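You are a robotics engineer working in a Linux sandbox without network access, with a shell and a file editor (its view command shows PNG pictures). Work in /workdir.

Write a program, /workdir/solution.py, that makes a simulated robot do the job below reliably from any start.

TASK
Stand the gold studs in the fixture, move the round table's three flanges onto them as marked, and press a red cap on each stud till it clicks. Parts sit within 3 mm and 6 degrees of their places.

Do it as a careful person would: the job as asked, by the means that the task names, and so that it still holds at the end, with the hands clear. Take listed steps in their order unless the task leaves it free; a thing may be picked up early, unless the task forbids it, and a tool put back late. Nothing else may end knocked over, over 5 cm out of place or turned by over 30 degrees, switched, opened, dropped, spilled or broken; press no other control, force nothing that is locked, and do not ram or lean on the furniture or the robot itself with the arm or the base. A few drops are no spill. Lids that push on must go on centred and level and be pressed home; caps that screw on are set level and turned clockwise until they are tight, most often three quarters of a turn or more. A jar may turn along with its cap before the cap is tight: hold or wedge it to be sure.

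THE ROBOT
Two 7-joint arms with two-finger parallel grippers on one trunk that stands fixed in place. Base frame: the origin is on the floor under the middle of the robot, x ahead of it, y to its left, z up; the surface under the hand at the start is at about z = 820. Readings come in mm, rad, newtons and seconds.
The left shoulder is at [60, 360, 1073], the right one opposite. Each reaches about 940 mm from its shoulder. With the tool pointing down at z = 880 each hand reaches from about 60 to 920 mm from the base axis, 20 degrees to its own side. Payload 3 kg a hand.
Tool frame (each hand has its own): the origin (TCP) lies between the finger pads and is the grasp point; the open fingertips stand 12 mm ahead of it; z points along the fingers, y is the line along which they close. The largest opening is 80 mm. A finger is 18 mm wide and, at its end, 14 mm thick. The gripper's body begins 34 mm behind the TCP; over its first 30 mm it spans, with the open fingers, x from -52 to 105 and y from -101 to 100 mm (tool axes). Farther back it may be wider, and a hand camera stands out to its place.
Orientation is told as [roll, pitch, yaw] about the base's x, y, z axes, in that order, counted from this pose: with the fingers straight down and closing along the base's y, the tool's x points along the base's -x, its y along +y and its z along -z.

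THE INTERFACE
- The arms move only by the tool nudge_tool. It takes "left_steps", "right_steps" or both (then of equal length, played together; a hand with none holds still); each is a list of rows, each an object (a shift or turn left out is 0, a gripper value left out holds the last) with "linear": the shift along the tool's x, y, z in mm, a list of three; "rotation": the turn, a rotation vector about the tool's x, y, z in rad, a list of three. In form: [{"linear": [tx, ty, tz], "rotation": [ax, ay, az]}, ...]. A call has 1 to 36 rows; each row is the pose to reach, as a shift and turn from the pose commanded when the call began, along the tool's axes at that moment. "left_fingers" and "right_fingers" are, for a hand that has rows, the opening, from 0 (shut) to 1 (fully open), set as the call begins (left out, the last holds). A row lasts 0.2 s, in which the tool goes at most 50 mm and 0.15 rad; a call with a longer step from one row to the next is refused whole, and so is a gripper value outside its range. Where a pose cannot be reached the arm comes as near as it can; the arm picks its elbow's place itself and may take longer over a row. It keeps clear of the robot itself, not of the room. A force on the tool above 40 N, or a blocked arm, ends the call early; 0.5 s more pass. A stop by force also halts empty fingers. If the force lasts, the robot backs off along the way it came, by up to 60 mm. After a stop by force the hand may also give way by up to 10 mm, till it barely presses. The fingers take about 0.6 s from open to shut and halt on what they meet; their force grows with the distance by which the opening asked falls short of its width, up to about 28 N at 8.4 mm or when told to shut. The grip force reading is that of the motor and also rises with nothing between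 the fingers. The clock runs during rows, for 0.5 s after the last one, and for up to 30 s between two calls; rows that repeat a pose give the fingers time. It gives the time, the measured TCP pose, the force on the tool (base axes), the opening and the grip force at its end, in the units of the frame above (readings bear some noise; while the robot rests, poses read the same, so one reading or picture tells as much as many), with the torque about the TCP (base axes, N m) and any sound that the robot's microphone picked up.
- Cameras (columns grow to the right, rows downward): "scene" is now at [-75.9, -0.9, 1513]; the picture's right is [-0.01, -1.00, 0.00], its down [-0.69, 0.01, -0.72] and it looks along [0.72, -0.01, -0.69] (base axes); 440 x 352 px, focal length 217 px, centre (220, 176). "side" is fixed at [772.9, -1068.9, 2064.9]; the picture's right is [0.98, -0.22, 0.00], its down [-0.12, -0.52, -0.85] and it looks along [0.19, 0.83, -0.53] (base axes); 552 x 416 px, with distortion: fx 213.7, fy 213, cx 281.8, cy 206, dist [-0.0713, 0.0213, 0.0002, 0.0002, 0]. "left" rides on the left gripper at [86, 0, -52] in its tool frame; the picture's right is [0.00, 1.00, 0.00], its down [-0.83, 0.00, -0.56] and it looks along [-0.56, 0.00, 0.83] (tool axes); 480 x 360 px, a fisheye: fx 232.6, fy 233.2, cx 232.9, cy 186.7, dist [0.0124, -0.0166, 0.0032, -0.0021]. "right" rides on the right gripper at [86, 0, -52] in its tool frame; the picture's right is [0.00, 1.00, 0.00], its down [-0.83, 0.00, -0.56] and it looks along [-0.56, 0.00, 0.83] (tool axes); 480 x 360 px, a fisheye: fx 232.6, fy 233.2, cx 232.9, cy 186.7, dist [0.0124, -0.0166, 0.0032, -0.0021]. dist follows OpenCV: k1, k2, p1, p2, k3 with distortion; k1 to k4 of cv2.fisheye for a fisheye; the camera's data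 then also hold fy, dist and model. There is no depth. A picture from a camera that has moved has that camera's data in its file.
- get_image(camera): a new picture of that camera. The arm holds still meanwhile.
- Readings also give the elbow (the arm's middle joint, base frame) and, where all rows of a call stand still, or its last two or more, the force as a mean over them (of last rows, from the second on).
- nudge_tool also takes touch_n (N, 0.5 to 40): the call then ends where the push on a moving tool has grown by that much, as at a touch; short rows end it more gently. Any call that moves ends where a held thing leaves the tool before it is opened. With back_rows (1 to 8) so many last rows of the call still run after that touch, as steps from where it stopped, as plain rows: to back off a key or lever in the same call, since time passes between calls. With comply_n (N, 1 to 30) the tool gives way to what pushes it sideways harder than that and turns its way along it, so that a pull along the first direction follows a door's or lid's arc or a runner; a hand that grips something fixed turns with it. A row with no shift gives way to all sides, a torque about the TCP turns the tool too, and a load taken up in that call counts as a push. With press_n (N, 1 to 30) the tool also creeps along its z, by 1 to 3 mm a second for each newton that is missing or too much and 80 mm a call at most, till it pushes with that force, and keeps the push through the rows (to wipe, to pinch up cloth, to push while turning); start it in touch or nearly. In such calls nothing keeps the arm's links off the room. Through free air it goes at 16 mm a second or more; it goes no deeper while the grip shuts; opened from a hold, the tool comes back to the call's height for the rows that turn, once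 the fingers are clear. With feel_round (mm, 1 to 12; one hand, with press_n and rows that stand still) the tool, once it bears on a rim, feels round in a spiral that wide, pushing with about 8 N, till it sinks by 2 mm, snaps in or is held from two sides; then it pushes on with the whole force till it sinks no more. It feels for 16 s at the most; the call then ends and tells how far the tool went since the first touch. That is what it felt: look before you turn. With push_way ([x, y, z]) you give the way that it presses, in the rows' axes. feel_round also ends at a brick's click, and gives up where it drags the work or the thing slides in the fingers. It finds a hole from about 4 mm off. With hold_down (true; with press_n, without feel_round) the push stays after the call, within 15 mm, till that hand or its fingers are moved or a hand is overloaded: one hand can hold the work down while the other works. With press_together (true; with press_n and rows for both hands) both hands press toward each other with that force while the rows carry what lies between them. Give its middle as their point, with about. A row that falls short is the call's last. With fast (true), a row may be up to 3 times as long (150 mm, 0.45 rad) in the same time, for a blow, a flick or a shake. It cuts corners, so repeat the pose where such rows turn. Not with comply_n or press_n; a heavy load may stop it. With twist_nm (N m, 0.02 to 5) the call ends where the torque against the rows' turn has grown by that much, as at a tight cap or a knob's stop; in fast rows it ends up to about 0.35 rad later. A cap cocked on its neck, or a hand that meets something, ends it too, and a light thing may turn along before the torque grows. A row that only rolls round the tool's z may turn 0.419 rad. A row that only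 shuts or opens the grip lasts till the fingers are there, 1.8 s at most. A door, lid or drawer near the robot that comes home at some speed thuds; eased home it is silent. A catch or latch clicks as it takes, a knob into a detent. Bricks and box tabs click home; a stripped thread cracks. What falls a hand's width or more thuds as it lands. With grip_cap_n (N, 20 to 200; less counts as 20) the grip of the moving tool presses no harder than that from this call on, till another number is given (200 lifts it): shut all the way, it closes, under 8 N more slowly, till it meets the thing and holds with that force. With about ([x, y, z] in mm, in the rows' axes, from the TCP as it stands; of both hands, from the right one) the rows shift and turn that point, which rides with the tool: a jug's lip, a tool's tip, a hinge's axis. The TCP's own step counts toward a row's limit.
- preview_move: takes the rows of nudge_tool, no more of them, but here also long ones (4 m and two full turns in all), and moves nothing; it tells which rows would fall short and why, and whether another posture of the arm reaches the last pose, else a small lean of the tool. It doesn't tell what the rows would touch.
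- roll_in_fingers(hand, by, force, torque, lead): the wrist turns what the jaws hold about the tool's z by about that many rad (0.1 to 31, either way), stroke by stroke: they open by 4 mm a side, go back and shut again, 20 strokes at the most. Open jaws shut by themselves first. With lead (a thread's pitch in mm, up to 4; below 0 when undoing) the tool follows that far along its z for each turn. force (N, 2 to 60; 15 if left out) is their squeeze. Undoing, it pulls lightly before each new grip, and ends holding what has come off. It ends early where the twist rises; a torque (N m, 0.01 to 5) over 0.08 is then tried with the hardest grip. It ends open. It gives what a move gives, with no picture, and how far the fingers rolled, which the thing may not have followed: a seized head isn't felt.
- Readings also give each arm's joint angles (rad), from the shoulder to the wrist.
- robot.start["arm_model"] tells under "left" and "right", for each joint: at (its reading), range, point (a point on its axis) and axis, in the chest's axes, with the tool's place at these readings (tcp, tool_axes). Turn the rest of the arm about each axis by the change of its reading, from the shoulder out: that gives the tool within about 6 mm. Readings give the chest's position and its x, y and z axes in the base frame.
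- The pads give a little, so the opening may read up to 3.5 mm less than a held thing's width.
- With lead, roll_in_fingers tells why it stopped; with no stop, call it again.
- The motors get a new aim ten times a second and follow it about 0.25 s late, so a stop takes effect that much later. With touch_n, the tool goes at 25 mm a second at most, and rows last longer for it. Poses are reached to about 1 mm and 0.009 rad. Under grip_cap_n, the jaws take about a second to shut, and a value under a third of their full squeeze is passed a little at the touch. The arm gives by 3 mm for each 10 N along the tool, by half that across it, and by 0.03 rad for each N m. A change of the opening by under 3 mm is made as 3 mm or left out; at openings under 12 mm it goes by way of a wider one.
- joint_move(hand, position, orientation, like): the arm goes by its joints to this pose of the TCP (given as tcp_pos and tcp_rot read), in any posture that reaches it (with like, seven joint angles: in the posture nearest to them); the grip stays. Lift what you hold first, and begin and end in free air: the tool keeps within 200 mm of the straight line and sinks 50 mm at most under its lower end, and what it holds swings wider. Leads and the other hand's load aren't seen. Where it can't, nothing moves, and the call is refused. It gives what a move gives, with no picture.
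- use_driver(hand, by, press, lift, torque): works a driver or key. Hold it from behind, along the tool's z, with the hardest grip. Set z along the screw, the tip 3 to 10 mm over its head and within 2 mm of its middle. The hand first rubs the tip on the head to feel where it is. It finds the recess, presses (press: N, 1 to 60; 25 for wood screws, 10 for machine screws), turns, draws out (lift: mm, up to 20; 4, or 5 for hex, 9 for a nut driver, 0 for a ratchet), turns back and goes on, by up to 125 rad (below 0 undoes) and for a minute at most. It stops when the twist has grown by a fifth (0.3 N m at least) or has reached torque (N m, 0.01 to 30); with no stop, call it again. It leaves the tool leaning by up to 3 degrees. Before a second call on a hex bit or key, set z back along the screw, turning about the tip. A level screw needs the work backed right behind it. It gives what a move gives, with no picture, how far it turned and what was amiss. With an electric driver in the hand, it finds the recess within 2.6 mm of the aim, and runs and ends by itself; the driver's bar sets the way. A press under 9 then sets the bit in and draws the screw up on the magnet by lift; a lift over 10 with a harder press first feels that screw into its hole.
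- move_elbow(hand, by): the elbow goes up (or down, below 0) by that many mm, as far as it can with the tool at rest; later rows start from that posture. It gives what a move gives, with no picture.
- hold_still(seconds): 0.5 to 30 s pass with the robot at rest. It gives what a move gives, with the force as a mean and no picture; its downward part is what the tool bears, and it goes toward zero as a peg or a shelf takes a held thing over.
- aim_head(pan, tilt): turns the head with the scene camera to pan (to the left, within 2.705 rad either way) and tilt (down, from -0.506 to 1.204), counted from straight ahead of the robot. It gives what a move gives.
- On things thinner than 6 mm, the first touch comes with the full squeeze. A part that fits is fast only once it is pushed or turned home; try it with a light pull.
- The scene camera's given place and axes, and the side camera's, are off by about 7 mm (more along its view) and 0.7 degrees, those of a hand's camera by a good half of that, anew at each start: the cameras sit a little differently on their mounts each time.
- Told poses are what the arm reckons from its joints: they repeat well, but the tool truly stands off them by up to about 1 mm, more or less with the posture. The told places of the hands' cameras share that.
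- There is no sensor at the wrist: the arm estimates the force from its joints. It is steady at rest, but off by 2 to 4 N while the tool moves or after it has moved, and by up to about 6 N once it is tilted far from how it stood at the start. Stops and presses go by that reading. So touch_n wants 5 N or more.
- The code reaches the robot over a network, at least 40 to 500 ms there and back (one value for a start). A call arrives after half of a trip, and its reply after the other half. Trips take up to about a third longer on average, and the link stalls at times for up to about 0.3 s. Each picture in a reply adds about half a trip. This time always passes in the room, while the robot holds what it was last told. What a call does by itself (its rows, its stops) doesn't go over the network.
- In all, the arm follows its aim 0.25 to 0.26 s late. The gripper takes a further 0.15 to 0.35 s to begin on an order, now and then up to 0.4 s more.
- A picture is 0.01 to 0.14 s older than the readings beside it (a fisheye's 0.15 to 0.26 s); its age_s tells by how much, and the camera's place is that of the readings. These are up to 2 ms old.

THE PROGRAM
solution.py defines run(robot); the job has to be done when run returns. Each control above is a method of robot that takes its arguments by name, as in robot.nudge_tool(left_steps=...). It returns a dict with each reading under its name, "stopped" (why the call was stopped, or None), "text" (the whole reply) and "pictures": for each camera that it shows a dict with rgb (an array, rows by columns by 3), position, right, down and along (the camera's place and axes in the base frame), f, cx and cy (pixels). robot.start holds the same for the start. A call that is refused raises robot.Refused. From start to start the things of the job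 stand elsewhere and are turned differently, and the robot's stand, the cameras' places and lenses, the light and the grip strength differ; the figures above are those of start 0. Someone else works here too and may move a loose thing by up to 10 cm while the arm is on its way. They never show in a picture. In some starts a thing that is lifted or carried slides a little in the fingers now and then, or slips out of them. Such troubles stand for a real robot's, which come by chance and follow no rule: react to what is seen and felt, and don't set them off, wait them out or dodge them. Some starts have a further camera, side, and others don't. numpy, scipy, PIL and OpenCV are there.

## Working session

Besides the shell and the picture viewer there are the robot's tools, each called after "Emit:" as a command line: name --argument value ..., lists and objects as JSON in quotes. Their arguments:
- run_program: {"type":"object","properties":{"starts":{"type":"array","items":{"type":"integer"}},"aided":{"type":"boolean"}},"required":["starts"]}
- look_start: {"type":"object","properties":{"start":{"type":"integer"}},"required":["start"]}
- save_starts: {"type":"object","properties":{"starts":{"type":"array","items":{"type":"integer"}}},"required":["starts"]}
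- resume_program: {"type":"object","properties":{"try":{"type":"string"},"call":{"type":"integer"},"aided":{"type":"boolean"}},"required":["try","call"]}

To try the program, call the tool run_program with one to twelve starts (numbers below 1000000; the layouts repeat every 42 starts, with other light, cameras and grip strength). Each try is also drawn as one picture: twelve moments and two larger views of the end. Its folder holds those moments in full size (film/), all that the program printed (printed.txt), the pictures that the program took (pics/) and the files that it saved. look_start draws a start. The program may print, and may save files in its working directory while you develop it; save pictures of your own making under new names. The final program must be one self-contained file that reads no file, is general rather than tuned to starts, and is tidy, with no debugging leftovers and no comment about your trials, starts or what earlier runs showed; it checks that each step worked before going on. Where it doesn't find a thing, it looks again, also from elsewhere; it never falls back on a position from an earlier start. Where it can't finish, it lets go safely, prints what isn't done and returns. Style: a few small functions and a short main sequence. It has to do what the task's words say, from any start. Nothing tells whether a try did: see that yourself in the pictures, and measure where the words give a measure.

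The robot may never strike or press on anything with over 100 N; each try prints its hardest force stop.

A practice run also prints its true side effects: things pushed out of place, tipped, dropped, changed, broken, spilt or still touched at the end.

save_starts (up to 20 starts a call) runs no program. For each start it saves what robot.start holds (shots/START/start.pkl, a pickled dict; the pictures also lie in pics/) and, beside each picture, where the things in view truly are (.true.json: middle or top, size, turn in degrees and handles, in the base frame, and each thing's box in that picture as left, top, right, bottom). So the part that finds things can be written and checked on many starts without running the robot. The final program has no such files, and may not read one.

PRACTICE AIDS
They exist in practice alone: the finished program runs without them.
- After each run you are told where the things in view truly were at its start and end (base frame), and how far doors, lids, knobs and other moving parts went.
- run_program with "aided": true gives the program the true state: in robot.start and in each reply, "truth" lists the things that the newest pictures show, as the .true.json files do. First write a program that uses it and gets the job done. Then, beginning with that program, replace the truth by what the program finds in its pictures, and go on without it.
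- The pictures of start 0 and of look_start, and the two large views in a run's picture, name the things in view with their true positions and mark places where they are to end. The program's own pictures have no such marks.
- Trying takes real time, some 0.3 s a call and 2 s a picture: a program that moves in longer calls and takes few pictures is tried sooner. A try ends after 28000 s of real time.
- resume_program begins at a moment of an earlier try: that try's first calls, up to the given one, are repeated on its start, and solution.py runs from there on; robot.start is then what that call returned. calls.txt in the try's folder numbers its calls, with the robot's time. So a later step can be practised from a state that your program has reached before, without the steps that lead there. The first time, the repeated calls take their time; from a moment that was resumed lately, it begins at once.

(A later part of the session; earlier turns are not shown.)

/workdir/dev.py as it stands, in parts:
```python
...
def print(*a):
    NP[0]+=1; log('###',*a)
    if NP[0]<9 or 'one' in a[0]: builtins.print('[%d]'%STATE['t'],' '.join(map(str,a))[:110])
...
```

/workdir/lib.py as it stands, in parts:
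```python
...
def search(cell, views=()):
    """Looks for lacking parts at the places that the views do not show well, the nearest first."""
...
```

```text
truly, at the end (base frame, mm): gold stud middle [625.0, 296.0, 851.0], turned -24.0 degrees; gold stud middle [625.0, 79.0, 851.0], turned 86.0 degrees; gold stud middle [625.0, 329.0, 851.0], turned 140.0 degrees; gold stud middle [626.0, 204.0, 851.0], turned 93.0 degrees; brass flange middle [625.0, 375.0, 839.0], turned 90.0 degrees; copper flange middle [624.0, 251.0, 839.0], turned 90.0 degrees; blue flange middle [625.0, 126.0, 839.0], turned 90.0 degrees; red thread cap middle [626.0, 204.0, 860.0], turned 33.0 degrees; red thread cap middle [625.0, 296.0, 860.0], turned 135.0 degrees; red thread cap middle [625.0, 171.0, 860.0], turned 106.0 degrees; red thread cap middle [625.0, 329.0, 860.0], turned -19.0 degrees; red thread cap middle [625.0, 79.0, 860.0], turned 104.0 degrees; zinc-plated flange middle [683.0, 575.0, 839.0], turned -179.0 degrees; blackened flange middle [683.0, 575.0, 833.0], turned 91.0 degrees; green tray middle [683.0, 575.0, 840.0], turned -89.0 degrees; bare studded flange middle [685.0, -715.0, 837.0], turned -98.0 degrees
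truly, parts that move: round table index button slides from 0 (shut) to 4 (open) mm: -0 at the start, -0 to -0 on the way, -0 at the end; round table power switch turns from 0 (shut) to 90 (open) degrees: 0 at the start, 0 to 0 on the way, 0 at the end; small round table turns from 0 (shut) to 360 (open) degrees: -0 at the start, -0 to -0 on the way, 0 at the end; upper bench drawer slides from 0 (shut) to 360 (open) mm: 0 at the start, 0 to 0 on the way, 0 at the end; scale power button slides from 0 (shut) to 4 (open) mm: -0 at the start, -0 to -0 on the way, -0 at the end; scale pan slides from 0 (shut) to 8 (open) mm: -0 at the start, -0 to -0 on the way, -0 at the end; scale tare button slides from 0 (shut) to 4 (open) mm: -0 at the start, -0 to -0 on the way, -0 at the end
Setback: a brass has slipped out
Setback: a brass has slipped out
Setback: a brass has slipped out
Done.

start 64583: the program ran to its end; ended at 1383 s after 871 calls; force stops 1, the hardest at 40 N; side effects: none; picture: runs/039_start64583/film.png
truly, at the start (base frame, mm): gold stud middle [628.0, 61.0, 838.0], turned -38.0 degrees; gold stud middle [562.0, 175.0, 838.0], turned 76.0 degrees; gold stud middle [539.0, -159.0, 838.0], turned -139.0 degrees; gold stud middle [458.0, 89.0, 838.0], turned -88.0 degrees; gold stud middle [540.0, -304.0, 838.0], turned -154.0 degrees; gold stud middle [442.0, -251.0, 838.0], turned -15.0 degrees; brass flange middle [756.0, 132.0, 894.0], turned 165.0 degrees; copper flange middle [684.0, 418.0, 893.0], turned 5.0 degrees; blue flange middle [616.0, 307.0, 891.0], turned -150.0 degrees; red thread cap middle [550.0, -226.0, 827.0], turned -11.0 degrees; red thread cap middle [466.0, -308.0, 827.0], turned 149.0 degrees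; red thread cap middle [461.0, -175.0, 835.0], turned -112.0 degrees; red thread cap middle [442.0, 18.0, 827.0], turned -11.0 degrees; red thread cap middle [541.0, -90.0, 827.0], turned -22.0 degrees; red thread cap middle [479.0, 33.0, 827.0], turned -2.0 degrees; round table index button middle [531.0, -9.0, 865.0], slid to -0.0 (shut 0.0, open 4.0)
truly, at the end (base frame, mm): gold stud middle [475.0, 379.0, 851.0], turned -46.0 degrees; gold stud middle [475.0, 346.0, 851.0], turned -154.0 degrees; brass flange middle [476.0, 426.0, 839.0], turned 90.0 degrees; copper flange middle [475.0, 301.0, 839.0], turned 90.0 degrees; blue flange middle [476.0, 175.0, 839.0], turned 90.0 degrees; red thread cap middle [475.0, 130.0, 860.0], turned -86.0 degrees; red thread cap middle [475.0, 379.0, 860.0], turned -161.0 degrees; red thread cap middle [475.0, 254.0, 860.0], turned 47.0 degrees; red thread cap middle [475.0, 346.0, 860.0], turned 123.0 degrees; red thread cap middle [475.0, 221.0, 860.0], turned -164.0 degrees; zinc-plated flange middle [548.0, 647.0, 839.0], turned 179.0 degrees; brass nut middle [617.0, -504.0, 830.0], turned -87.0 degrees; blackened flange middle [548.0, 647.0, 833.0], turned 89.0 degrees; green tray middle [548.0, 647.0, 840.0], turned -91.0 degrees; bare studded flange middle [535.0, -665.0, 837.0], turned -98.0 degrees; studded test flange middle [620.0, -550.0, 837.0], turned -87.0 degrees
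truly, parts that move: round table index button slides from 0 (shut) to 4 (open) mm: -0 at the start, -0 to -0 on the way, -0 at the end; small round table turns from 0 (shut) to 360 (open) degrees: -0 at the start, -0 to -0 on the way, 0 at the end; round table power switch turns from 0 (shut) to 90 (open) degrees: 0 at the start, 0 to 0 on the way, 0 at the end; scale power button slides from 0 (shut) to 4 (open) mm: -0 at the start, -0 to -0 on the way, -0 at the end; gauge plunger slides from 0 (shut) to 70 (open) mm: 0 at the start, 0 to 0 on the way, 0 at the end; scale pan slides from 0 (shut) to 8 (open) mm: -0 at the start, -0 to -0 on the way, -0 at the end
Setback: a blue has slipped out
Setback: a cap is not where it was
Done.

start 50193: the program ran to its end; ended at 1533 s after 993 calls; force stops 0; side effects: none; picture: runs/039_start50193/film.png
truly, at the start (base frame, mm): gold stud middle [446.0, -29.0, 838.0], turned 151.0 degrees; gold stud middle [530.0, -376.0, 838.0], turned -62.0 degrees; gold stud middle [626.0, -106.0, 838.0], turned -173.0 degrees; gold stud middle [455.0, -69.0, 838.0], turned 30.0 degrees; gold stud middle [574.0, -358.0, 838.0], turned 5.0 degrees; brass flange middle [765.0, 61.0, 894.0], turned -108.0 degrees; copper flange middle [746.0, 296.0, 894.0], turned -119.0 degrees; blue flange middle [609.0, 171.0, 894.0], turned 150.0 degrees; red thread cap middle [555.0, 125.0, 827.0], turned 175.0 degrees; red thread cap middle [487.0, -205.0, 835.0], turned 85.0 degrees; red thread cap middle [555.0, -149.0, 827.0], turned -107.0 degrees; red thread cap middle [625.0, -157.0, 827.0], turned -76.0 degrees; red thread cap middle [491.0, -319.0, 835.0], turned 1.0 degrees; red thread cap middle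 [431.0, -109.0, 827.0], turned -78.0 degrees; small round table middle [715.0, 175.0, 882.0], turned to -0.0 degrees (shut 0.0, open 360.0); round table index button middle [531.0, -109.0, 865.0], slid to -0.0 (shut 0.0, open 4.0)
truly, at the end (base frame, mm): gold stud middle [475.0, 29.0, 851.0], turned 97.0 degrees; gold stud middle [475.0, 154.0, 851.0], turned -148.0 degrees; gold stud middle [476.0, 246.0, 851.0], turned -26.0 degrees; gold stud middle [476.0, 279.0, 851.0], turned -14.0 degrees; brass flange middle [476.0, 325.0, 839.0], turned 91.0 degrees; copper flange middle [475.0, 200.0, 839.0], turned -90.0 degrees; blue flange middle [475.0, 75.0, 839.0], turned -90.0 degrees; red thread cap middle [475.0, 29.0, 860.0], turned -134.0 degrees; red thread cap middle [476.0, 279.0, 860.0], turned 2.0 degrees; red thread cap middle [475.0, 154.0, 860.0], turned -17.0 degrees; red thread cap middle [476.0, 121.0, 860.0], turned 44.0 degrees; red thread cap middle [476.0, 246.0, 860.0], turned -15.0 degrees; zinc-plated flange middle [548.0, 541.0, 839.0], turned 176.0 degrees; blackened flange middle [548.0, 541.0, 833.0], turned 86.0 degrees; green tray middle [548.0, 541.0, 840.0], turned -94.0 degrees; hole gauge middle [640.0, -510.0, 835.0], turned -90.0 degrees
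truly, parts that move: small round table turns from 0 (shut) to 360 (open) degrees: -0 at the start, -0 to -0 on the way, 0 at the end; round table index button slides from 0 (shut) to 4 (open) mm: -0 at the start, -0 to -0 on the way, -0 at the end; round table power switch turns from 0 (shut) to 90 (open) degrees: 0 at the start, 0 to 0 on the way, 0 at the end; gauge plunger slides from 0 (shut) to 70 (open) mm: 0 at the start, 0 to 0 on the way, 0 at the end; arbor press ram slides from 0 (shut) to 42 (open) mm: 0 at the start, 0 to 0 on the way, 0 at the end; scale pan slides from 0 (shut) to 8 (open) mm: -0 at the start, -0 to -0 on the way, -0 at the end; scale power button slides from 0 (shut) to 4 (open) mm: -0 at the start, -0 to -0 on the way, -0 at the end; scale tare button slides from 0 (shut) to 4 (open) mm: -0 at the start, -0 to -0 on the way, -0 at the end
Done.

start 28139: the program ran to its end; ended at 1907 s after 1259 calls; force stops 0; side effects: none; picture: runs/039_start28139/film.png
truly, at the start (base frame, mm): gold stud middle [723.0, -42.0, 838.0], turned -170.0 degrees; gold stud middle [649.0, -298.0, 838.0], turned -6.0 degrees; gold stud middle [646.0, -256.0, 838.0], turned 120.0 degrees; gold stud middle [726.0, 168.0, 838.0], turned -64.0 degrees; gold stud middle [691.0, -226.0, 838.0], turned -36.0 degrees; gold stud middle [633.0, -207.0, 838.0], turned -58.0 degrees; brass flange middle [868.0, 154.0, 894.0], turned -128.0 degrees; copper flange middle [874.0, 384.0, 893.0], turned 88.0 degrees; blue flange middle [668.0, 246.0, 894.0], turned 88.0 degrees; red thread cap middle [670.0, 177.0, 827.0], turned 58.0 degrees; red thread cap middle [603.0, 124.0, 831.0], turned 180.0 degrees; red thread cap middle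 [535.0, 242.0, 831.0], turned -133.0 degrees; red thread cap middle [526.0, -136.0, 827.0], turned -174.0 degrees; red thread cap middle [559.0, -267.0, 827.0], turned -138.0 degrees; red thread cap middle [557.0, 74.0, 827.0], turned 15.0 degrees; stud middle [699.0, -139.0, 841.0], turned 88.0 degrees
truly, at the end (base frame, mm): gold stud middle [576.0, 379.0, 851.0], turned 45.0 degrees; gold stud middle [576.0, 346.0, 851.0], turned -6.0 degrees; brass flange middle [575.0, 425.0, 839.0], turned -89.0 degrees; copper flange middle [576.0, 300.0, 839.0], turned 90.0 degrees; blue flange middle [576.0, 174.0, 839.0], turned 90.0 degrees; red thread cap middle [576.0, 221.0, 860.0], turned 15.0 degrees; red thread cap middle [576.0, 254.0, 860.0], turned 16.0 degrees; red thread cap middle [576.0, 346.0, 860.0], turned -103.0 degrees; red thread cap middle [576.0, 379.0, 860.0], turned -14.0 degrees; red thread cap middle [575.0, 129.0, 860.0], turned -1.0 degrees; zinc-plated flange middle [652.0, 648.0, 839.0], turned -177.0 degrees; blackened flange middle [652.0, 648.0, 833.0], turned 93.0 degrees; bare studded flange middle [636.0, -665.0, 837.0], turned -101.0 degrees; green tray middle [652.0, 648.0, 840.0], turned -87.0 degrees; brass nut middle [718.0, -504.0, 830.0], turned -87.0 degrees; studded test flange middle [720.0, -550.0, 837.0], turned -87.0 degrees
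truly, parts that move: round table power switch turns from 0 (shut) to 90 (open) degrees: 0 at the start, 0 to 0 on the way, 0 at the end; small round table turns from 0 (shut) to 360 (open) degrees: -0 at the start, -0 to -0 on the way, -0 at the end; round table index button slides from 0 (shut) to 4 (open) mm: -0 at the start, -0 to -0 on the way, -0 at the end; scale pan slides from 0 (shut) to 8 (open) mm: -0 at the start, -0 to -0 on the way, -0 at the end; scale tare button slides from 0 (shut) to 4 (open) mm: -0 at the start, -0 to -0 on the way, -0 at the end; upper bench drawer slides from 0 (shut) to 360 (open) mm: 0 at the start, 0 to 0 on the way, 0 at the end; scale power button slides from 0 (shut) to 4 (open) mm: -0 at the start, -0 to -0 on the way, -0 at the end; lower bench drawer slides from 0 (shut) to 360 (open) mm: 0 at the start, 0 to 0 on the way, 0 at the end
Setback: a cap has slipped out
Setback: a rake is not where it was
Setback: a stud has slipped out
Setback: a brass has slipped out
Setback: a cap has slipped out
Done.

start 80119: the program ran to its end; ended at 1956 s after 1189 calls; force stops 0; side effects: none; picture: runs/039_start80119/film.png
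truly, at the start (base frame, mm): gold stud middle [598.0, 199.0, 838.0], turned -84.0 degrees; gold stud middle [568.0, -269.0, 838.0], turned -161.0 degrees; gold stud middle [500.0, -215.0, 838.0], turned 12.0 degrees; gold stud middle [665.0, 110.0, 827.0], turned 2.0 degrees; gold stud middle [645.0, -211.0, 838.0], turned 124.0 degrees; gold stud middle [582.0, -92.0, 838.0], turned -56.0 degrees; brass flange middle [761.0, 254.0, 894.0], turned -61.0 degrees; copper flange middle [766.0, 435.0, 894.0], turned -124.0 degrees; blue flange middle [637.0, 325.0, 891.0], turned -90.0 degrees; red thread cap middle [611.0, -269.0, 827.0], turned -122.0 degrees; red thread cap middle [589.0, -206.0, 827.0], turned -61.0 degrees; red thread cap middle [520.0, -14.0, 835.0], turned -128.0 degrees; red thread cap middle [586.0, 1.0, 827.0], turned -92.0 degrees; red thread cap middle [481.0, 40.0, 827.0], turned -175.0 degrees; red thread cap middle [630.0, -163.0, 827.0], turned 179.0 degrees; small round table middle [765.0, 325.0, 882.0], turned to 0.0 degrees (shut 0.0, open 360.0)
truly, at the end (base frame, mm): gold stud middle [524.0, 271.0, 851.0], turned -94.0 degrees; gold stud middle [524.0, 396.0, 851.0], turned 137.0 degrees; gold stud middle [524.0, 304.0, 851.0], turned -167.0 degrees; gold stud middle [525.0, 429.0, 851.0], turned -85.0 degrees; brass flange middle [524.0, 475.0, 839.0], turned 90.0 degrees; copper flange middle [524.0, 351.0, 839.0], turned -91.0 degrees; blue flange middle [524.0, 225.0, 839.0], turned -89.0 degrees; red thread cap middle [525.0, 429.0, 860.0], turned 134.0 degrees; red thread cap middle [524.0, 304.0, 860.0], turned 45.0 degrees; red thread cap middle [524.0, 179.0, 860.0], turned 167.0 degrees; red thread cap middle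 [524.0, 271.0, 860.0], turned 135.0 degrees; red thread cap middle [524.0, 396.0, 860.0], turned 135.0 degrees; bare studded flange middle [585.0, -615.0, 837.0], turned -98.0 degrees; brass nut middle [668.0, -454.0, 830.0], turned -87.0 degrees; zinc-plated flange middle [613.0, 665.0, 839.0], turned 178.0 degrees; studded test flange middle [670.0, -500.0, 837.0], turned -87.0 degrees
truly, parts that move: small round table turns from 0 (shut) to 360 (open) degrees: 0 at the start, 0 to 0 on the way, -0 at the end; round table power switch turns from 0 (shut) to 90 (open) degrees: 0 at the start, 0 to 0 on the way, 0 at the end; round table index button slides from 0 (shut) to 4 (open) mm: -0 at the start, -0 to -0 on the way, -0 at the end; scale tare button slides from 0 (shut) to 4 (open) mm: -0 at the start, -0 to -0 on the way, -0 at the end; upper bench drawer slides from 0 (shut) to 360 (open) mm: 0 at the start, 0 to 0 on the way, 0 at the end; gauge plunger slides from 0 (shut) to 70 (open) mm: 0 at the start, 0 to 0 on the way, 0 at the end; scale pan slides from 0 (shut) to 8 (open) mm: -0 at the start, -0 to -0 on the way, -0 at the end; scale power button slides from 0 (shut) to 4 (open) mm: -0 at the start, -0 to -0 on the way, -0 at the end
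Setback: a stud has slipped out
Setback: the hand met something on its way to a stud
Setback: the hand met something on its way to a stud
Setback: the hand met something on its way to a stud
Setback: the hand met something on its way to a stud
Setback: the hand met something on its way to a stud
Setback: the hand met something on its way to a stud
Done.

start 98613: the program ran to its end; ended at 1270 s after 835 calls; force stops 0; side effects: none; picture: runs/039_start98613/film.png
truly, at the start (base frame, mm): gold stud middle [719.0, -39.0, 838.0], turned -74.0 degrees; gold stud middle [544.0, 115.0, 842.0], turned -146.0 degrees; gold stud middle [640.0, -148.0, 838.0], turned 92.0 degrees; gold stud middle [547.0, -311.0, 838.0], turned -139.0 degrees; gold stud middle [663.0, 183.0, 838.0], turned -168.0 degrees; gold stud middle [560.0, -31.0, 838.0], turned 148.0 degrees; brass flange middle [807.0, 192.0, 894.0], turned 29.0 degrees; copper flange middle [831.0, 362.0, 893.0], turned -117.0 degrees; blue flange middle [665.0, 243.0, 893.0], turned 100.0 degrees; red thread cap middle [539.0, 21.0, 827.0], turned -4.0 degrees; red thread cap middle [674.0, -211.0, 827.0], turned 1.0 degrees; red thread cap middle [688.0, -258.0, 827.0], turned 112.0 degrees; red thread cap middle [693.0, -343.0, 827.0], turned 36.0 degrees; red thread cap middle [548.0, -256.0, 827.0], turned 131.0 degrees; red thread cap middle [628.0, -281.0, 827.0], turned 85.0 degrees; stud middle [699.0, -139.0, 841.0], turned 88.0 degrees
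truly, at the end (base frame, mm): gold stud middle [575.0, 379.0, 851.0], turned -133.0 degrees; gold stud middle [575.0, 129.0, 851.0], turned 147.0 degrees; gold stud middle [575.0, 345.0, 851.0], turned 77.0 degrees; brass flange middle [575.0, 425.0, 839.0], turned -90.0 degrees; copper flange middle [575.0, 300.0, 839.0], turned 91.0 degrees; blue flange middle [575.0, 175.0, 839.0], turned 90.0 degrees; red thread cap middle [575.0, 129.0, 860.0], turned 15.0 degrees; red thread cap middle [575.0, 220.0, 860.0], turned 165.0 degrees; red thread cap middle [575.0, 253.0, 860.0], turned 45.0 degrees; red thread cap middle [575.0, 379.0, 860.0], turned 74.0 degrees; red thread cap middle [575.0, 345.0, 860.0], turned -132.0 degrees; zinc-plated flange middle [627.0, 625.0, 839.0], turned 161.0 degrees; blackened flange middle [627.0, 625.0, 833.0], turned 71.0 degrees; green tray middle [627.0, 625.0, 840.0], turned -109.0 degrees; bare studded flange middle [635.0, -665.0, 837.0], turned -98.0 degrees; brass nut middle [717.0, -504.0, 830.0], turned -87.0 degrees
truly, parts that move: round table power switch turns from 0 (shut) to 90 (open) degrees: 0 at the start, 0 to 0 on the way, 0 at the end; small round table turns from 0 (shut) to 360 (open) degrees: -0 at the start, -0 to -0 on the way, -0 at the end; round table index button slides from 0 (shut) to 4 (open) mm: -0 at the start, -0 to -0 on the way, -0 at the end; gauge plunger slides from 0 (shut) to 70 (open) mm: 0 at the start, 0 to 0 on the way, 0 at the end; upper bench drawer slides from 0 (shut) to 360 (open) mm: 0 at the start, 0 to 0 on the way, 0 at the end; lower bench drawer slides from 0 (shut) to 360 (open) mm: 0 at the start, 0 to 0 on the way, 0 at the end
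Done.

start 76999: the program ran to its end; ended at 2028 s after 1130 calls; force stops 0; side effects: none; picture: runs/039_start76999/film.png
truly, at the start (base frame, mm): gold stud middle [594.0, 71.0, 842.0], turned 13.0 degrees; gold stud middle [730.0, -313.0, 838.0], turned 86.0 degrees; gold stud middle [683.0, -317.0, 838.0], turned 7.0 degrees; gold stud middle [581.0, -22.0, 838.0], turned -30.0 degrees; gold stud middle [689.0, -438.0, 838.0], turned -102.0 degrees; gold stud middle [693.0, -384.0, 838.0], turned -162.0 degrees; brass flange middle [857.0, 99.0, 894.0], turned -108.0 degrees; copper flange middle [874.0, 274.0, 894.0], turned -143.0 degrees; blue flange middle [737.0, 175.0, 891.0], turned -90.0 degrees; red thread cap middle [619.0, -35.0, 827.0], turned -175.0 degrees; red thread cap middle [622.0, -397.0, 827.0], turned 46.0 degrees; red thread cap middle [624.0, -202.0, 835.0], turned 157.0 degrees; red thread cap middle [605.0, -108.0, 827.0], turned -5.0 degrees; red thread cap middle [772.0, -104.0, 827.0], turned 1.0 degrees; red thread cap middle [740.0, -382.0, 827.0], turned 81.0 degrees; round table index button middle [681.0, -109.0, 865.0], slid to -0.0 (shut 0.0, open 4.0)
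truly, at the end (base frame, mm): gold stud middle [626.0, 29.0, 851.0], turned -32.0 degrees; gold stud middle [626.0, 154.0, 851.0], turned 177.0 degrees; gold stud middle [625.0, 246.0, 851.0], turned 109.0 degrees; gold stud middle [625.0, 121.0, 851.0], turned -144.0 degrees; gold stud middle [625.0, 279.0, 851.0], turned -104.0 degrees; brass flange middle [626.0, 325.0, 839.0], turned -90.0 degrees; copper flange middle [625.0, 200.0, 839.0], turned -90.0 degrees; blue flange middle [625.0, 76.0, 839.0], turned -90.0 degrees; red thread cap middle [626.0, 154.0, 860.0], turned 104.0 degrees; red thread cap middle [625.0, 246.0, 860.0], turned 15.0 degrees; red thread cap middle [626.0, 29.0, 860.0], turned -136.0 degrees; red thread cap middle [625.0, 121.0, 860.0], turned -14.0 degrees; red thread cap middle [625.0, 279.0, 860.0], turned 15.0 degrees; zinc-plated flange middle [659.0, 537.0, 839.0], turned 175.0 degrees; blackened flange middle [659.0, 537.0, 833.0], turned 85.0 degrees; green tray middle [659.0, 537.0, 840.0], turned -95.0 degrees
truly, parts that move: round table index button slides from 0 (shut) to 4 (open) mm: -0 at the start, -0 to -0 on the way, -0 at the end; small round table turns from 0 (shut) to 360 (open) degrees: 0 at the start, 0 to 0 on the way, -0 at the end; round table power switch turns from 0 (shut) to 90 (open) degrees: 0 at the start, 0 to 0 on the way, 0 at the end; upper bench drawer slides from 0 (shut) to 360 (open) mm: 0 at the start, 0 to 0 on the way, 0 at the end; gauge plunger slides from 0 (shut) to 70 (open) mm: 0 at the start, 0 to 0 on the way, 0 at the end; scale power button slides from 0 (shut) to 4 (open) mm: -0 at the start, -0 to -0 on the way, -0 at the end; scale tare button slides from 0 (shut) to 4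 (open) mm: -0 at the start, -0 to -0 on the way, -0 at the end
Setback: a stud has slipped out
Setback: a cap has slipped out
Setback: a stud has slipped out
Setback: the fingers missed a stud
Setback: a stud has slipped out
Setback: a cap was out of the left hand's reach
Done.

start 40276: the program ran to its end; ended at 1706 s after 1015 calls; force stops 0; side effects: none; picture: runs/039_start40276/film.png
truly, at the start (base frame, mm): gold stud middle [728.0, 154.0, 838.0], turned -96.0 degrees; gold stud middle [571.0, 59.0, 838.0], turned -15.0 degrees; gold stud middle [658.0, -248.0, 838.0], turned 16.0 degrees; gold stud middle [639.0, -193.0, 838.0], turned 8.0 degrees; gold stud middle [574.0, -311.0, 838.0], turned -146.0 degrees; brass flange middle [815.0, 147.0, 891.0], turned 0.0 degrees; copper flange middle [846.0, 386.0, 894.0], turned -35.0 degrees; blue flange middle [687.0, 275.0, 891.0], turned -90.0 degrees; red thread cap middle [665.0, -305.0, 827.0], turned -10.0 degrees; red thread cap middle [564.0, -350.0, 827.0], turned 69.0 degrees; red thread cap middle [677.0, -216.0, 827.0], turned -92.0 degrees; red thread cap middle [663.0, -61.0, 827.0], turned -139.0 degrees; red thread cap middle [643.0, 161.0, 827.0], turned -75.0 degrees; red thread cap middle [693.0, 154.0, 827.0], turned 177.0 degrees; small round table middle [815.0, 275.0, 882.0], turned to 0.0 degrees (shut 0.0, open 360.0); round table power switch middle [631.0, 52.0, 872.0], turned to 0.0 degrees (shut 0.0, open 90.0)
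truly, at the end (base frame, mm): gold stud middle [575.0, 221.0, 851.0], turned -29.0 degrees; gold stud middle [575.0, 346.0, 851.0], turned 15.0 degrees; gold stud middle [574.0, 379.0, 851.0], turned -68.0 degrees; brass flange middle [575.0, 425.0, 839.0], turned -89.0 degrees; copper flange middle [575.0, 300.0, 839.0], turned -90.0 degrees; blue flange middle [575.0, 175.0, 839.0], turned -89.0 degrees; red thread cap middle [574.0, 379.0, 860.0], turned 105.0 degrees; red thread cap middle [575.0, 346.0, 860.0], turned 104.0 degrees; red thread cap middle [575.0, 253.0, 860.0], turned 16.0 degrees; red thread cap middle [575.0, 221.0, 860.0], turned 156.0 degrees; red thread cap middle [575.0, 129.0, 860.0], turned 133.0 degrees; zinc-plated flange middle [645.0, 626.0, 839.0], turned 175.0 degrees; blackened flange middle [645.0, 626.0, 833.0], turned 85.0 degrees; green tray middle [645.0, 626.0, 840.0], turned -95.0 degrees; bare studded flange middle [637.0, -665.0, 837.0], turned -97.0 degrees; studded test flange middle [720.0, -550.0, 837.0], turned -87.0 degrees
truly, parts that move: small round table turns from 0 (shut) to 360 (open) degrees: 0 at the start, 0 to 0 on the way, 0 at the end; round table power switch turns from 0 (shut) to 90 (open) degrees: 0 at the start, 0 to 0 on the way, 0 at the end; round table index button slides from 0 (shut) to 4 (open) mm: -0 at the start, -0 to -0 on the way, -0 at the end; gauge plunger slides from 0 (shut) to 70 (open) mm: 0 at the start, 0 to 0 on the way, 0 at the end; arbor press ram slides from 0 (shut) to 42 (open) mm: 0 at the start, 0 to 0 on the way, 0 at the end; upper bench drawer slides from 0 (shut) to 360 (open) mm: 0 at the start, 0 to 0 on the way, 0 at the end; first press button slides from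 0 (shut) to 4 (open) mm: -0 at the start, -0 to -0 on the way, -0 at the end; scale power button slides from 0 (shut) to 4 (open) mm: -0 at the start, -0 to -0 on the way, -0 at the end
Done.

start 16103: the program ran to its end; ended at 4006 s after 2196 calls; force stops 0; side effects: none; picture: runs/039_start16103/film.png
truly, at the start (base frame, mm): gold stud middle [564.0, -101.0, 841.0], turned -57.0 degrees; gold stud middle [485.0, -3.0, 838.0], turned -66.0 degrees; gold stud middle [604.0, -97.0, 838.0], turned -127.0 degrees; gold stud middle [518.0, -56.0, 838.0], turned -42.0 degrees; gold stud middle [671.0, 10.0, 827.0], turned 16.0 degrees; gold stud middle [480.0, 57.0, 838.0], turned 167.0 degrees; brass flange middle [773.0, 113.0, 893.0], turned -97.0 degrees; copper flange middle [725.0, 325.0, 891.0], turned 176.0 degrees; blue flange middle [644.0, 286.0, 894.0], turned -84.0 degrees; red thread cap middle [648.0, 83.0, 827.0], turned 153.0 degrees; red thread cap middle [630.0, -348.0, 827.0], turned -102.0 degrees; red thread cap middle [521.0, -142.0, 835.0], turned 5.0 degrees; red thread cap middle [588.0, -313.0, 827.0], turned -56.0 degrees; red thread cap middle [499.0, -313.0, 827.0], turned 76.0 degrees; red thread cap middle [604.0, -262.0, 827.0], turned -153.0 degrees; round table index button middle [581.0, -59.0, 865.0], slid to -0.0 (shut 0.0, open 4.0)
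truly, at the end (base frame, mm): gold stud middle [525.0, 296.0, 851.0], turned -66.0 degrees; gold stud middle [526.0, 79.0, 851.0], turned 169.0 degrees; gold stud middle [525.0, 329.0, 851.0], turned -12.0 degrees; gold stud middle [526.0, 171.0, 851.0], turned -42.0 degrees; brass flange middle [525.0, 376.0, 839.0], turned -90.0 degrees; copper flange middle [525.0, 250.0, 839.0], turned 90.0 degrees; blue flange middle [525.0, 125.0, 839.0], turned -90.0 degrees; red thread cap middle [526.0, 171.0, 860.0], turned -45.0 degrees; red thread cap middle [525.0, 329.0, 860.0], turned 166.0 degrees; red thread cap middle [526.0, 79.0, 860.0], turned -48.0 degrees; red thread cap middle [525.0, 296.0, 860.0], turned -175.0 degrees; red thread cap middle [525.0, 204.0, 860.0], turned 104.0 degrees; zinc-plated flange middle [564.0, 594.0, 839.0], turned -174.0 degrees; blackened flange middle [564.0, 594.0, 833.0], turned 96.0 degrees; green tray middle [564.0, 594.0, 840.0], turned -84.0 degrees; brass nut middle [667.0, -554.0, 830.0], turned -87.0 degrees
truly, parts that move: round table index button slides from 0 (shut) to 4 (open) mm: -0 at the start, -0 to -0 on the way, -0 at the end; small round table turns from 0 (shut) to 360 (open) degrees: -0 at the start, -0 to -0 on the way, 0 at the end; round table power switch turns from 0 (shut) to 90 (open) degrees: 0 at the start, 0 to 0 on the way, 0 at the end; gauge plunger slides from 0 (shut) to 70 (open) mm: 0 at the start, 0 to 0 on the way, 0 at the end; scale tare button slides from 0 (shut) to 4 (open) mm: -0 at the start, -0 to -0 on the way, -0 at the end; scale power button slides from 0 (shut) to 4 (open) mm: -0 at the start, -0 to -0 on the way, -0 at the end; upper bench drawer slides from 0 (shut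) to 360 (open) mm: 0 at the start, 0 to 0 on the way, 0 at the end; scale pan slides from 0 (shut) to 8 (open) mm: -0 at the start, -0 to -0 on the way, -0 at the end
Setback: a stud has slipped out
Setback: a stud has slipped out
Setback: a blue has slipped out
Setback: not all parts were found (blue)
Setback: not all parts were found (blue)
Setback: the fingers missed a blue
Setback: a blue has slipped out
Setback: a stud is out of reach
Setback: a stud has slipped out
Setback: the fingers missed a copper
Setback: a copper has slipped out
Setback: a cap does not go over its stud; it may be upside down
Done.
```

```bash
cd /workdir; ls runs/039_start16103 runs/039_start16103/film; ls runs/039_start16103/pics | tail -5; tail -5 runs/039_start16103/calls.txt; python -c "
from PIL import Image
import glob
for f in sorted(glob.glob('runs/039_start16103/film/*.png'))+['runs/039_start16103/film.png']: print(f,Image.open(f).size)"
```

```text
runs/039_start16103:
calls.txt
film
film.png
pics
printed.txt
solution.py

runs/039_start16103/film:
00_0s.png
01_80s.png
02_215s.png
03_340s.png
04_652s.png
05_999s.png
06_1373s.png
07_1882s.png
08_2569s.png
09_3004s.png
10_3509s.png
11_4006s.png
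986_right.png
992_left.json
992_left.png
996_left.json
996_left.png
2192 3995.4 s nudge_tool
2193 3996.9 s hold_still
2194 3997.3 s get_image
2195 4001.6 s nudge_tool
2196 4005.6 s joint_move
runs/039_start16103/film/00_0s.png (640, 400)
runs/039_start16103/film/01_80s.png (640, 400)
runs/039_start16103/film/02_215s.png (640, 400)
runs/039_start16103/film/03_340s.png (640, 400)
runs/039_start16103/film/04_652s.png (640, 400)
runs/039_start16103/film/05_999s.png (640, 400)
runs/039_start16103/film/06_1373s.png (640, 400)
runs/039_start16103/film/07_1882s.png (640, 400)
runs/039_start16103/film/08_2569s.png (640, 400)
runs/039_start16103/film/09_3004s.png (640, 400)
runs/039_start16103/film/10_3509s.png (640, 400)
runs/039_start16103/film/11_4006s.png (640, 400)
runs/039_start16103/film.png (1280, 1000)
```

View /workdir/runs/039_start16103/film.png

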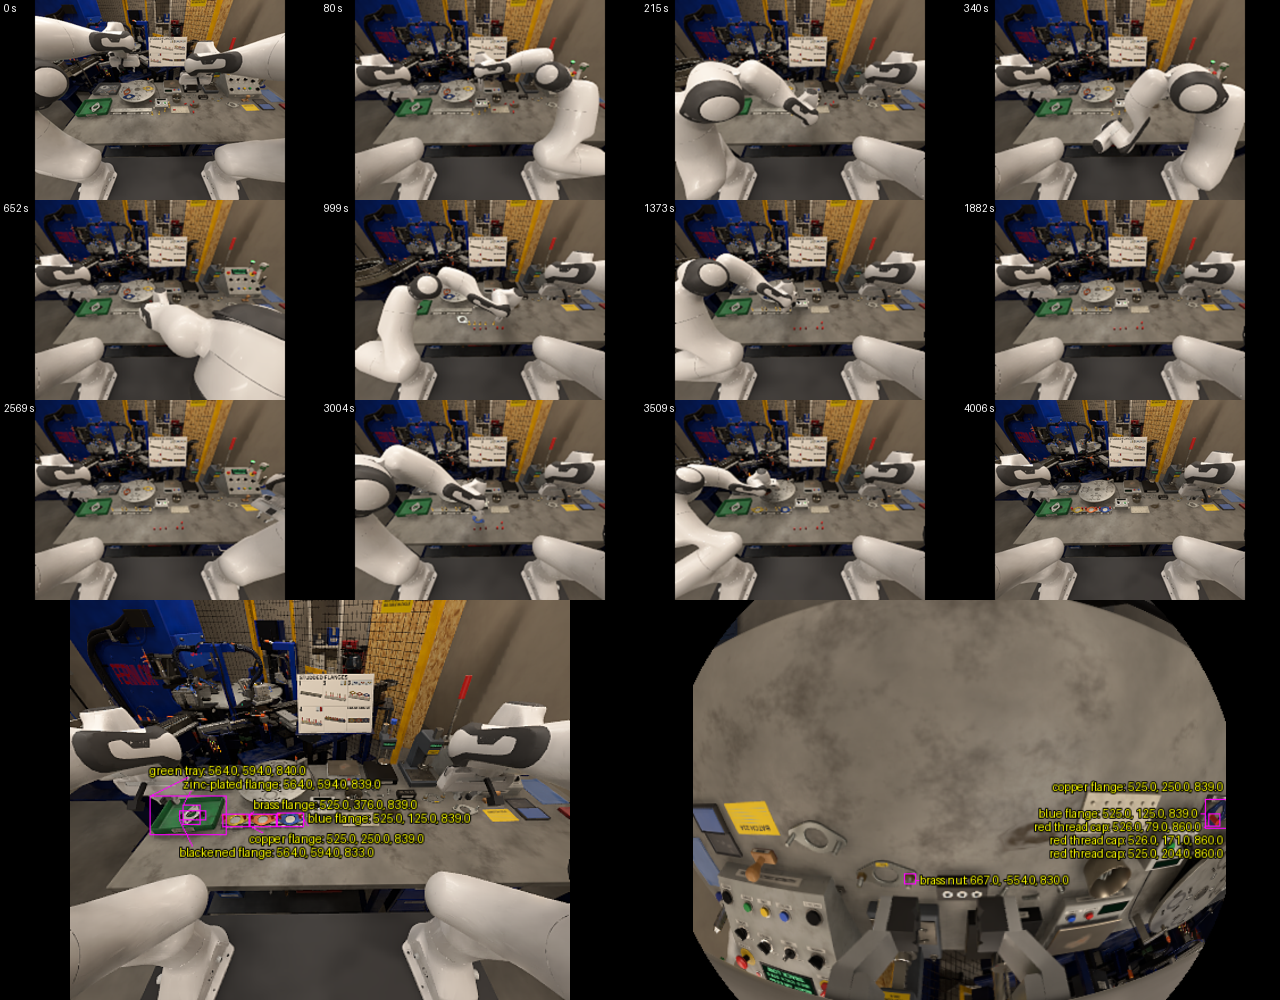

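```bash
cd /workdir && cat > t_end.py <<'E'
# t_end.py RUNPREFIX : the last inspection close-ups of each try, one row per try
import sys,glob,re,numpy as np
from PIL import Image,ImageDraw
runs=sorted(glob.glob('runs/%s_start*'%sys.argv[1]))
W,H=210,150
for part in range(0,len(runs),6):
    some=runs[part:part+6]
    sheet=Image.new('RGB',(6*W,len(some)*H))
    for i,r in enumerate(some):
        pics=sorted(glob.glob(r+'/pics/*_left.png'),key=lambda f:int(re.search(r'(\d+)_left',f).group(1)))[-6:]
        for j,f in enumerate(pics):
            sheet.paste(Image.open(f).crop((135,110,345,260)) if len(sys.argv)<3 else Image.open(f).resize((W,H)),(j*W,i*H))
        ImageDraw.Draw(sheet).text((2,i*H+2),r.split('start')[1],fill=(255,255,0))
    sheet.save('v/end%d.png'%(part//6))
E
python t_end.py 039 full
```

```text
(no output)
```

View /workdir/v/end0.png

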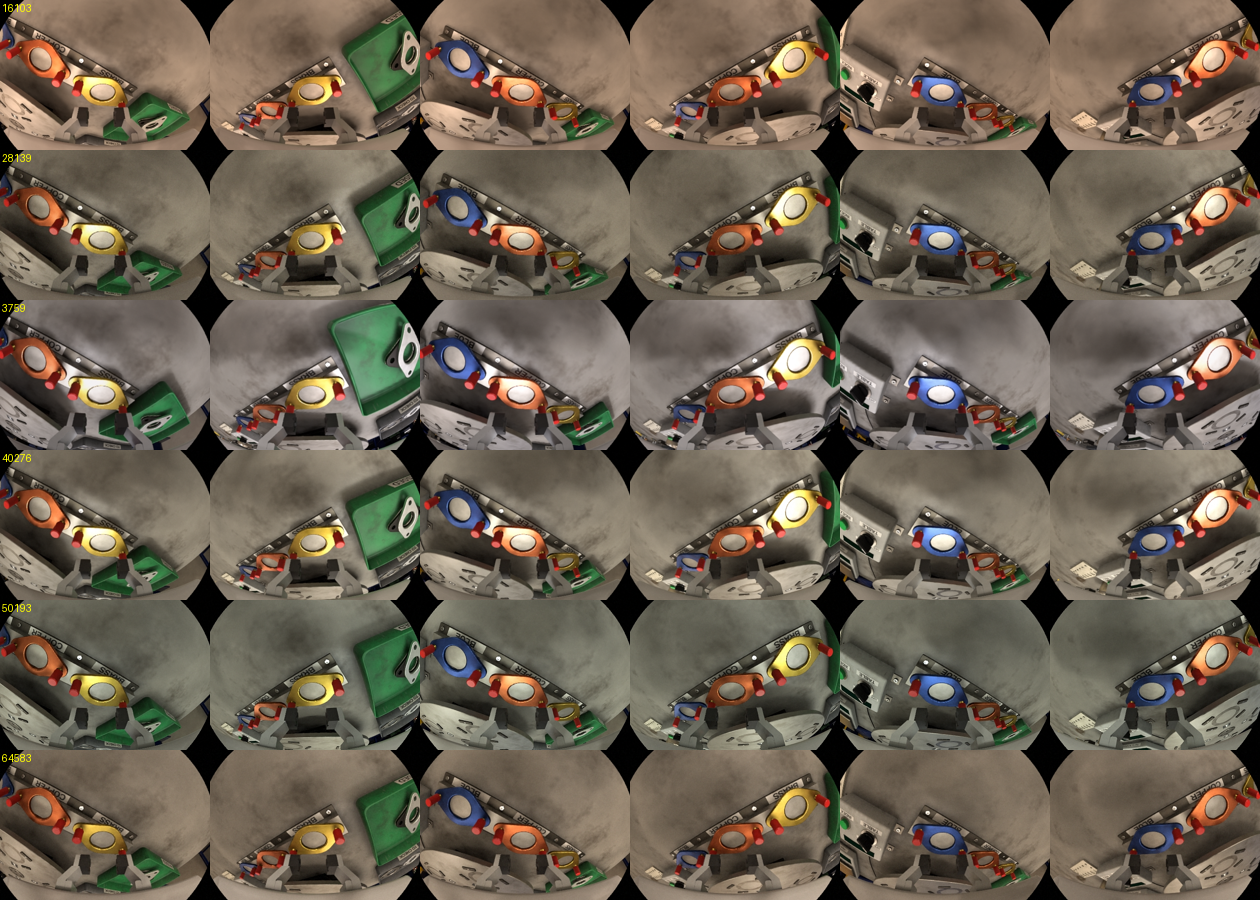

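View /workdir/v/end1.png

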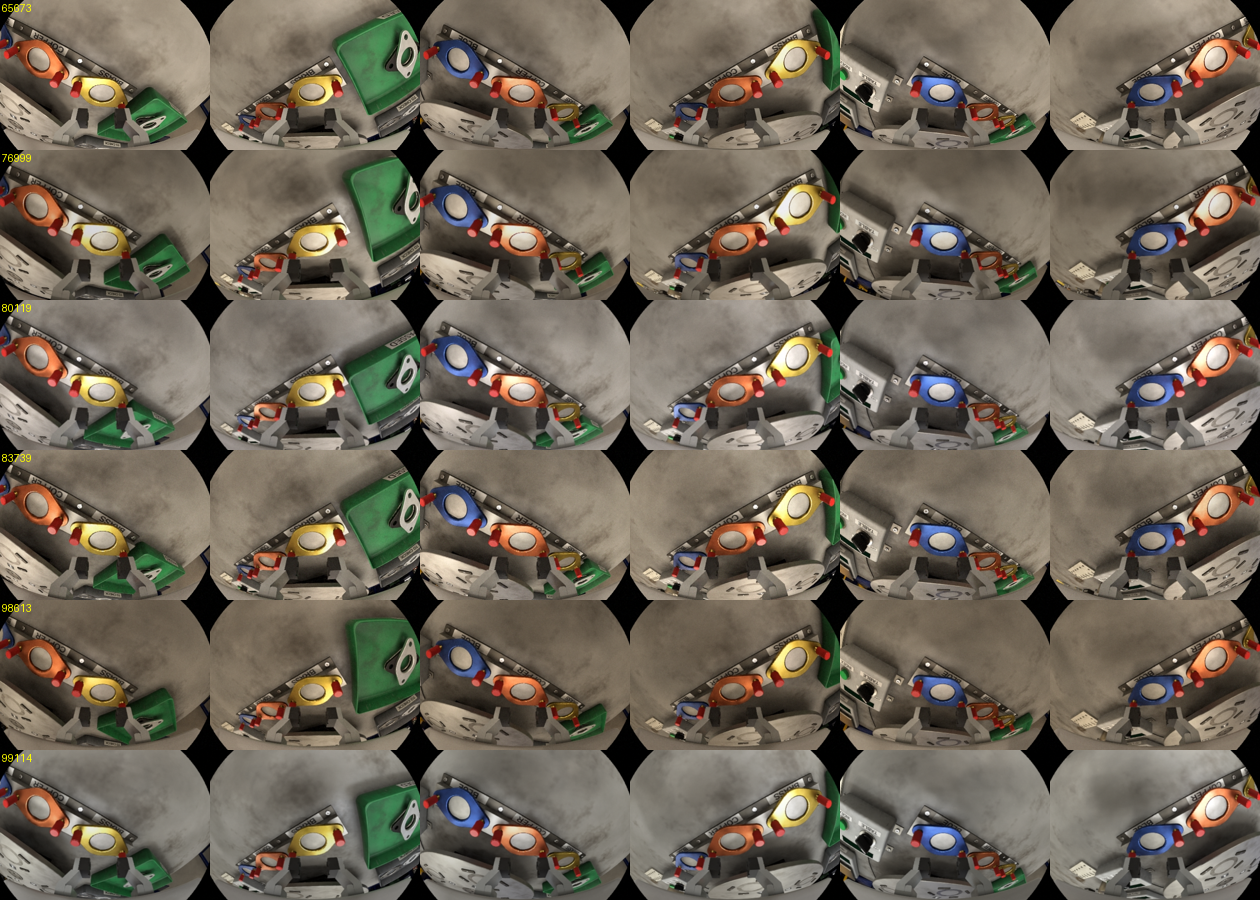

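```bash
cd /workdir && ls runs/039_start16103/pics | grep -v -E "png$" | head -3; ls runs/039_start16103/pics | grep -c true; cat runs/039_start16103/pics/996_left.json | head -c 900; echo; cat runs/039_start80119/printed.txt
```

```text
000_left.json
000_right.json
000_scene.json
0
{"position": [470.6, 264.4, 999.1], "right": [-0.8646, 0.5025, 0.0047], "down": [0.4177, 0.7135, 0.5624], "along": [0.2793, 0.4882, -0.8268], "f": 232.6, "cx": 232.9, "cy": 186.7, "fy": 233.2, "dist": [0.0124, -0.0166, 0.0032, -0.0021], "model": "fisheye", "age_s": 0.167}
Setback: a stud has slipped out
Setback: the hand met something on its way to a stud
Setback: the hand met something on its way to a stud
Setback: the hand met something on its way to a stud
Setback: the hand met something on its way to a stud
Setback: the hand met something on its way to a stud
Setback: the hand met something on its way to a stud
Done.
```

```bash
cd /workdir && cat > t_end2.py <<'E'
# zoom on each flange in the last inspection pictures
import sys,glob,re,numpy as np
from PIL import Image,ImageDraw
runs=sorted(glob.glob('runs/%s_start*'%sys.argv[1]))
W,H=210,140
sheet=Image.new('RGB',(6*W,(len(runs)+1)//2*H))
for i,r in enumerate(runs):
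    pics=sorted(glob.glob(r+'/pics/*_left.png'),key=lambda f:int(re.search(r'(\d+)_left',f).group(1)))[-6:]
    for j,(f,c) in enumerate(((pics[3],(400,138)),(pics[0],(90,138)),(pics[2],(90,138)))):
        sheet.paste(Image.open(f).crop((c[0]-80,c[1]-58,c[0]+80,c[1]+58)).resize((W,H),Image.LANCZOS),((j+3*(i%2))*W,i//2*H))
    ImageDraw.Draw(sheet).text((2+3*(i%2)*W,i//2*H+2),r.split('start')[1],fill=(0,255,255))
sheet.save('v/endz.png')
E
python t_end2.py 039; grep -l -E "tilt 1[5-8][0-9]" runs/03*/log.txt | head; grep -h -E "(brass|blue|copper).*tilt 1[5-8][0-9]" runs/03*/log.txt | cut -c1-170 | head -8
```

```text
runs/032_start101/log.txt
runs/033_start127/log.txt
runs/033_start131/log.txt
runs/033_start136/log.txt
runs/033_start137/log.txt
runs/034_start209/log.txt
runs/035_start187/log.txt
runs/036_start245/log.txt
[1625|2323|c1016|v132]  confirm blue[-306.8 -208.5  823.   107.     0. ] sup 0.90 0.72 err [ 0.2 -0.5  0. ] tyaw -73.0 tilt 180
[1642|2347|c1027|v133]   confirm blue[-340.1 -258.3  823.   119.5    0. ] sup 0.90 0.71 err [ 0.9 -0.3  0. ] tyaw -61.0 tilt 180
[1786|2517|c1130|v150]  confirm blue[-340.1 -258.2  823.   119.2    0. ] sup 0.90 0.70 err [ 0.9 -0.2  0. ] tyaw -61.0 tilt 180
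[1797|2529|c1137|v151]  examine blue[-240.6 -102.1  892.5   87.9    0.2] grip [ -1.1  27.3  10.9 177.8   0. ] err [ 0.4 -1.1  0.5] tyaw -92.0 tilt 180
[ 160| 331|c105|v22] flanges brass[-38.6 -83.1 894.  107.5   0. ] err [-0.2 -0.1  0. ] tyaw 107.0 tilt 3 blue[-116.7   43.1  894.   174.5    0. ] err [ 2.6 -1.   0. ] tya
[ 170| 342|c111|v23]  confirm copper[-149.7  169.2  823.    30.5    0. ] sup 0.03 0.12 err [0.5 0.1 0. ] tyaw -150.0 tilt 180
[ 191| 368|c127|v25] flanges brass[-38.6 -83.1 894.  107.5   0. ] err [-0.2 -0.1  0. ] tyaw 107.0 tilt 3 blue[-117.8   42.5  894.   175.8    0. ] err [ 1.5 -1.5  0. ] tya
[ 200| 384|c133|v26]  confirm copper[-145.1  166.6  823.    32.2    0. ] sup 0.10 0.07 err [ 1.1 -0.5  0. ] tyaw -148.0 tilt 180
```

View /workdir/v/endz.png

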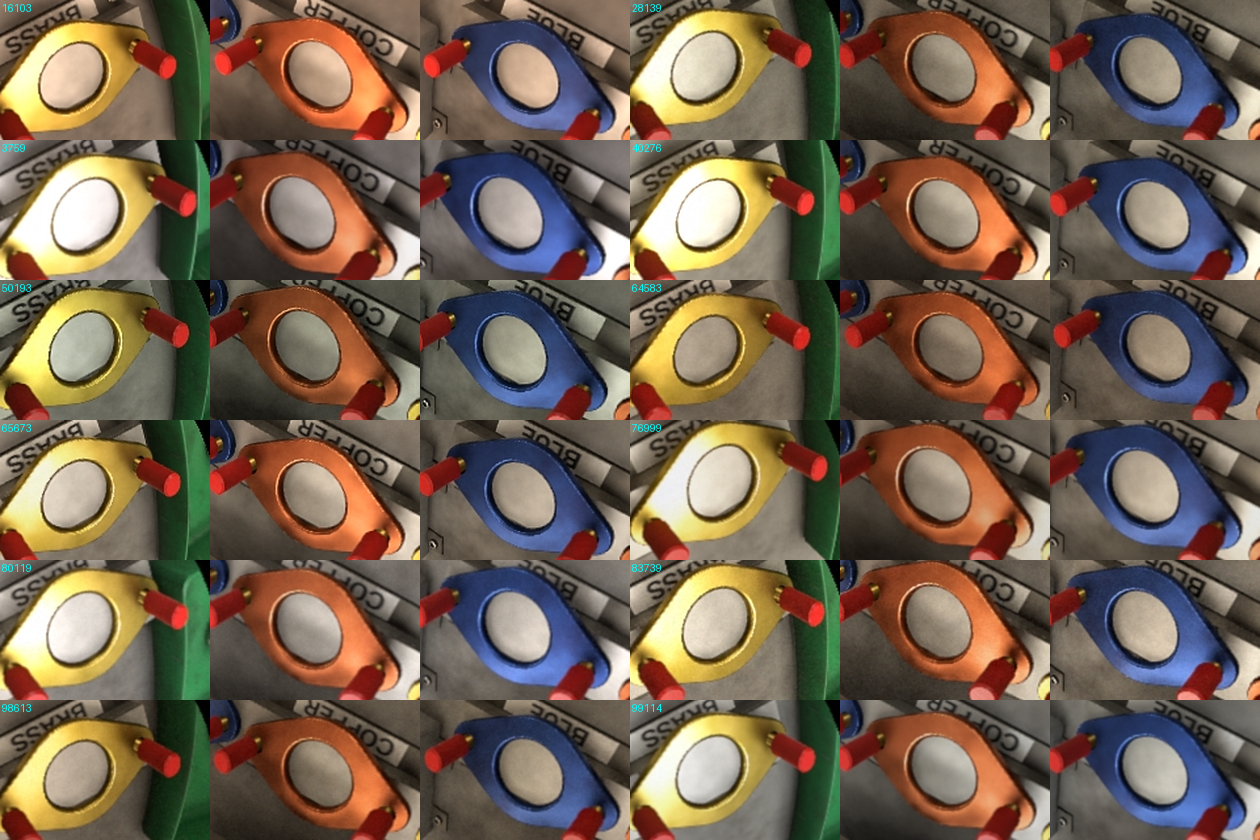

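```bash
cd /workdir && for f in runs/03[4-8]*/log.txt; do n=$(grep -E "(confirm|examine) (brass|blue|copper).*tilt (1[0-9][0-9]|[6-9][0-9])$" $f | wc -l); [ $n -gt 0 ] && { echo $f $n; grep -E "(confirm|examine) (brass|blue|copper).*tilt (1[0-9][0-9]|[6-9][0-9])$" $f | cut -c1-160 | sed -n '1p;$p'; tail -1 $f | cut -c1-120; }; done; ls runs | grep -c -E "^03[4-9]"
```

```text
runs/035_start187/log.txt 1
[1114|1734|c676|v98]  confirm blue[-165.1  114.8  823.    45.     0. ] sup 0.15 0.06 err [-0.8 -0.5 -2. ] tyaw 46.0 tilt 177
[1114|1734|c676|v98]  confirm blue[-165.1  114.8  823.    45.     0. ] sup 0.15 0.06 err [-0.8 -0.5 -2. ] tyaw 46.0 tilt 177
[1223|1866|c748|v111] ### Not done: 1 brass flange not in place, 1 copper flange not in place, 1 blue flange not in plac
72
```

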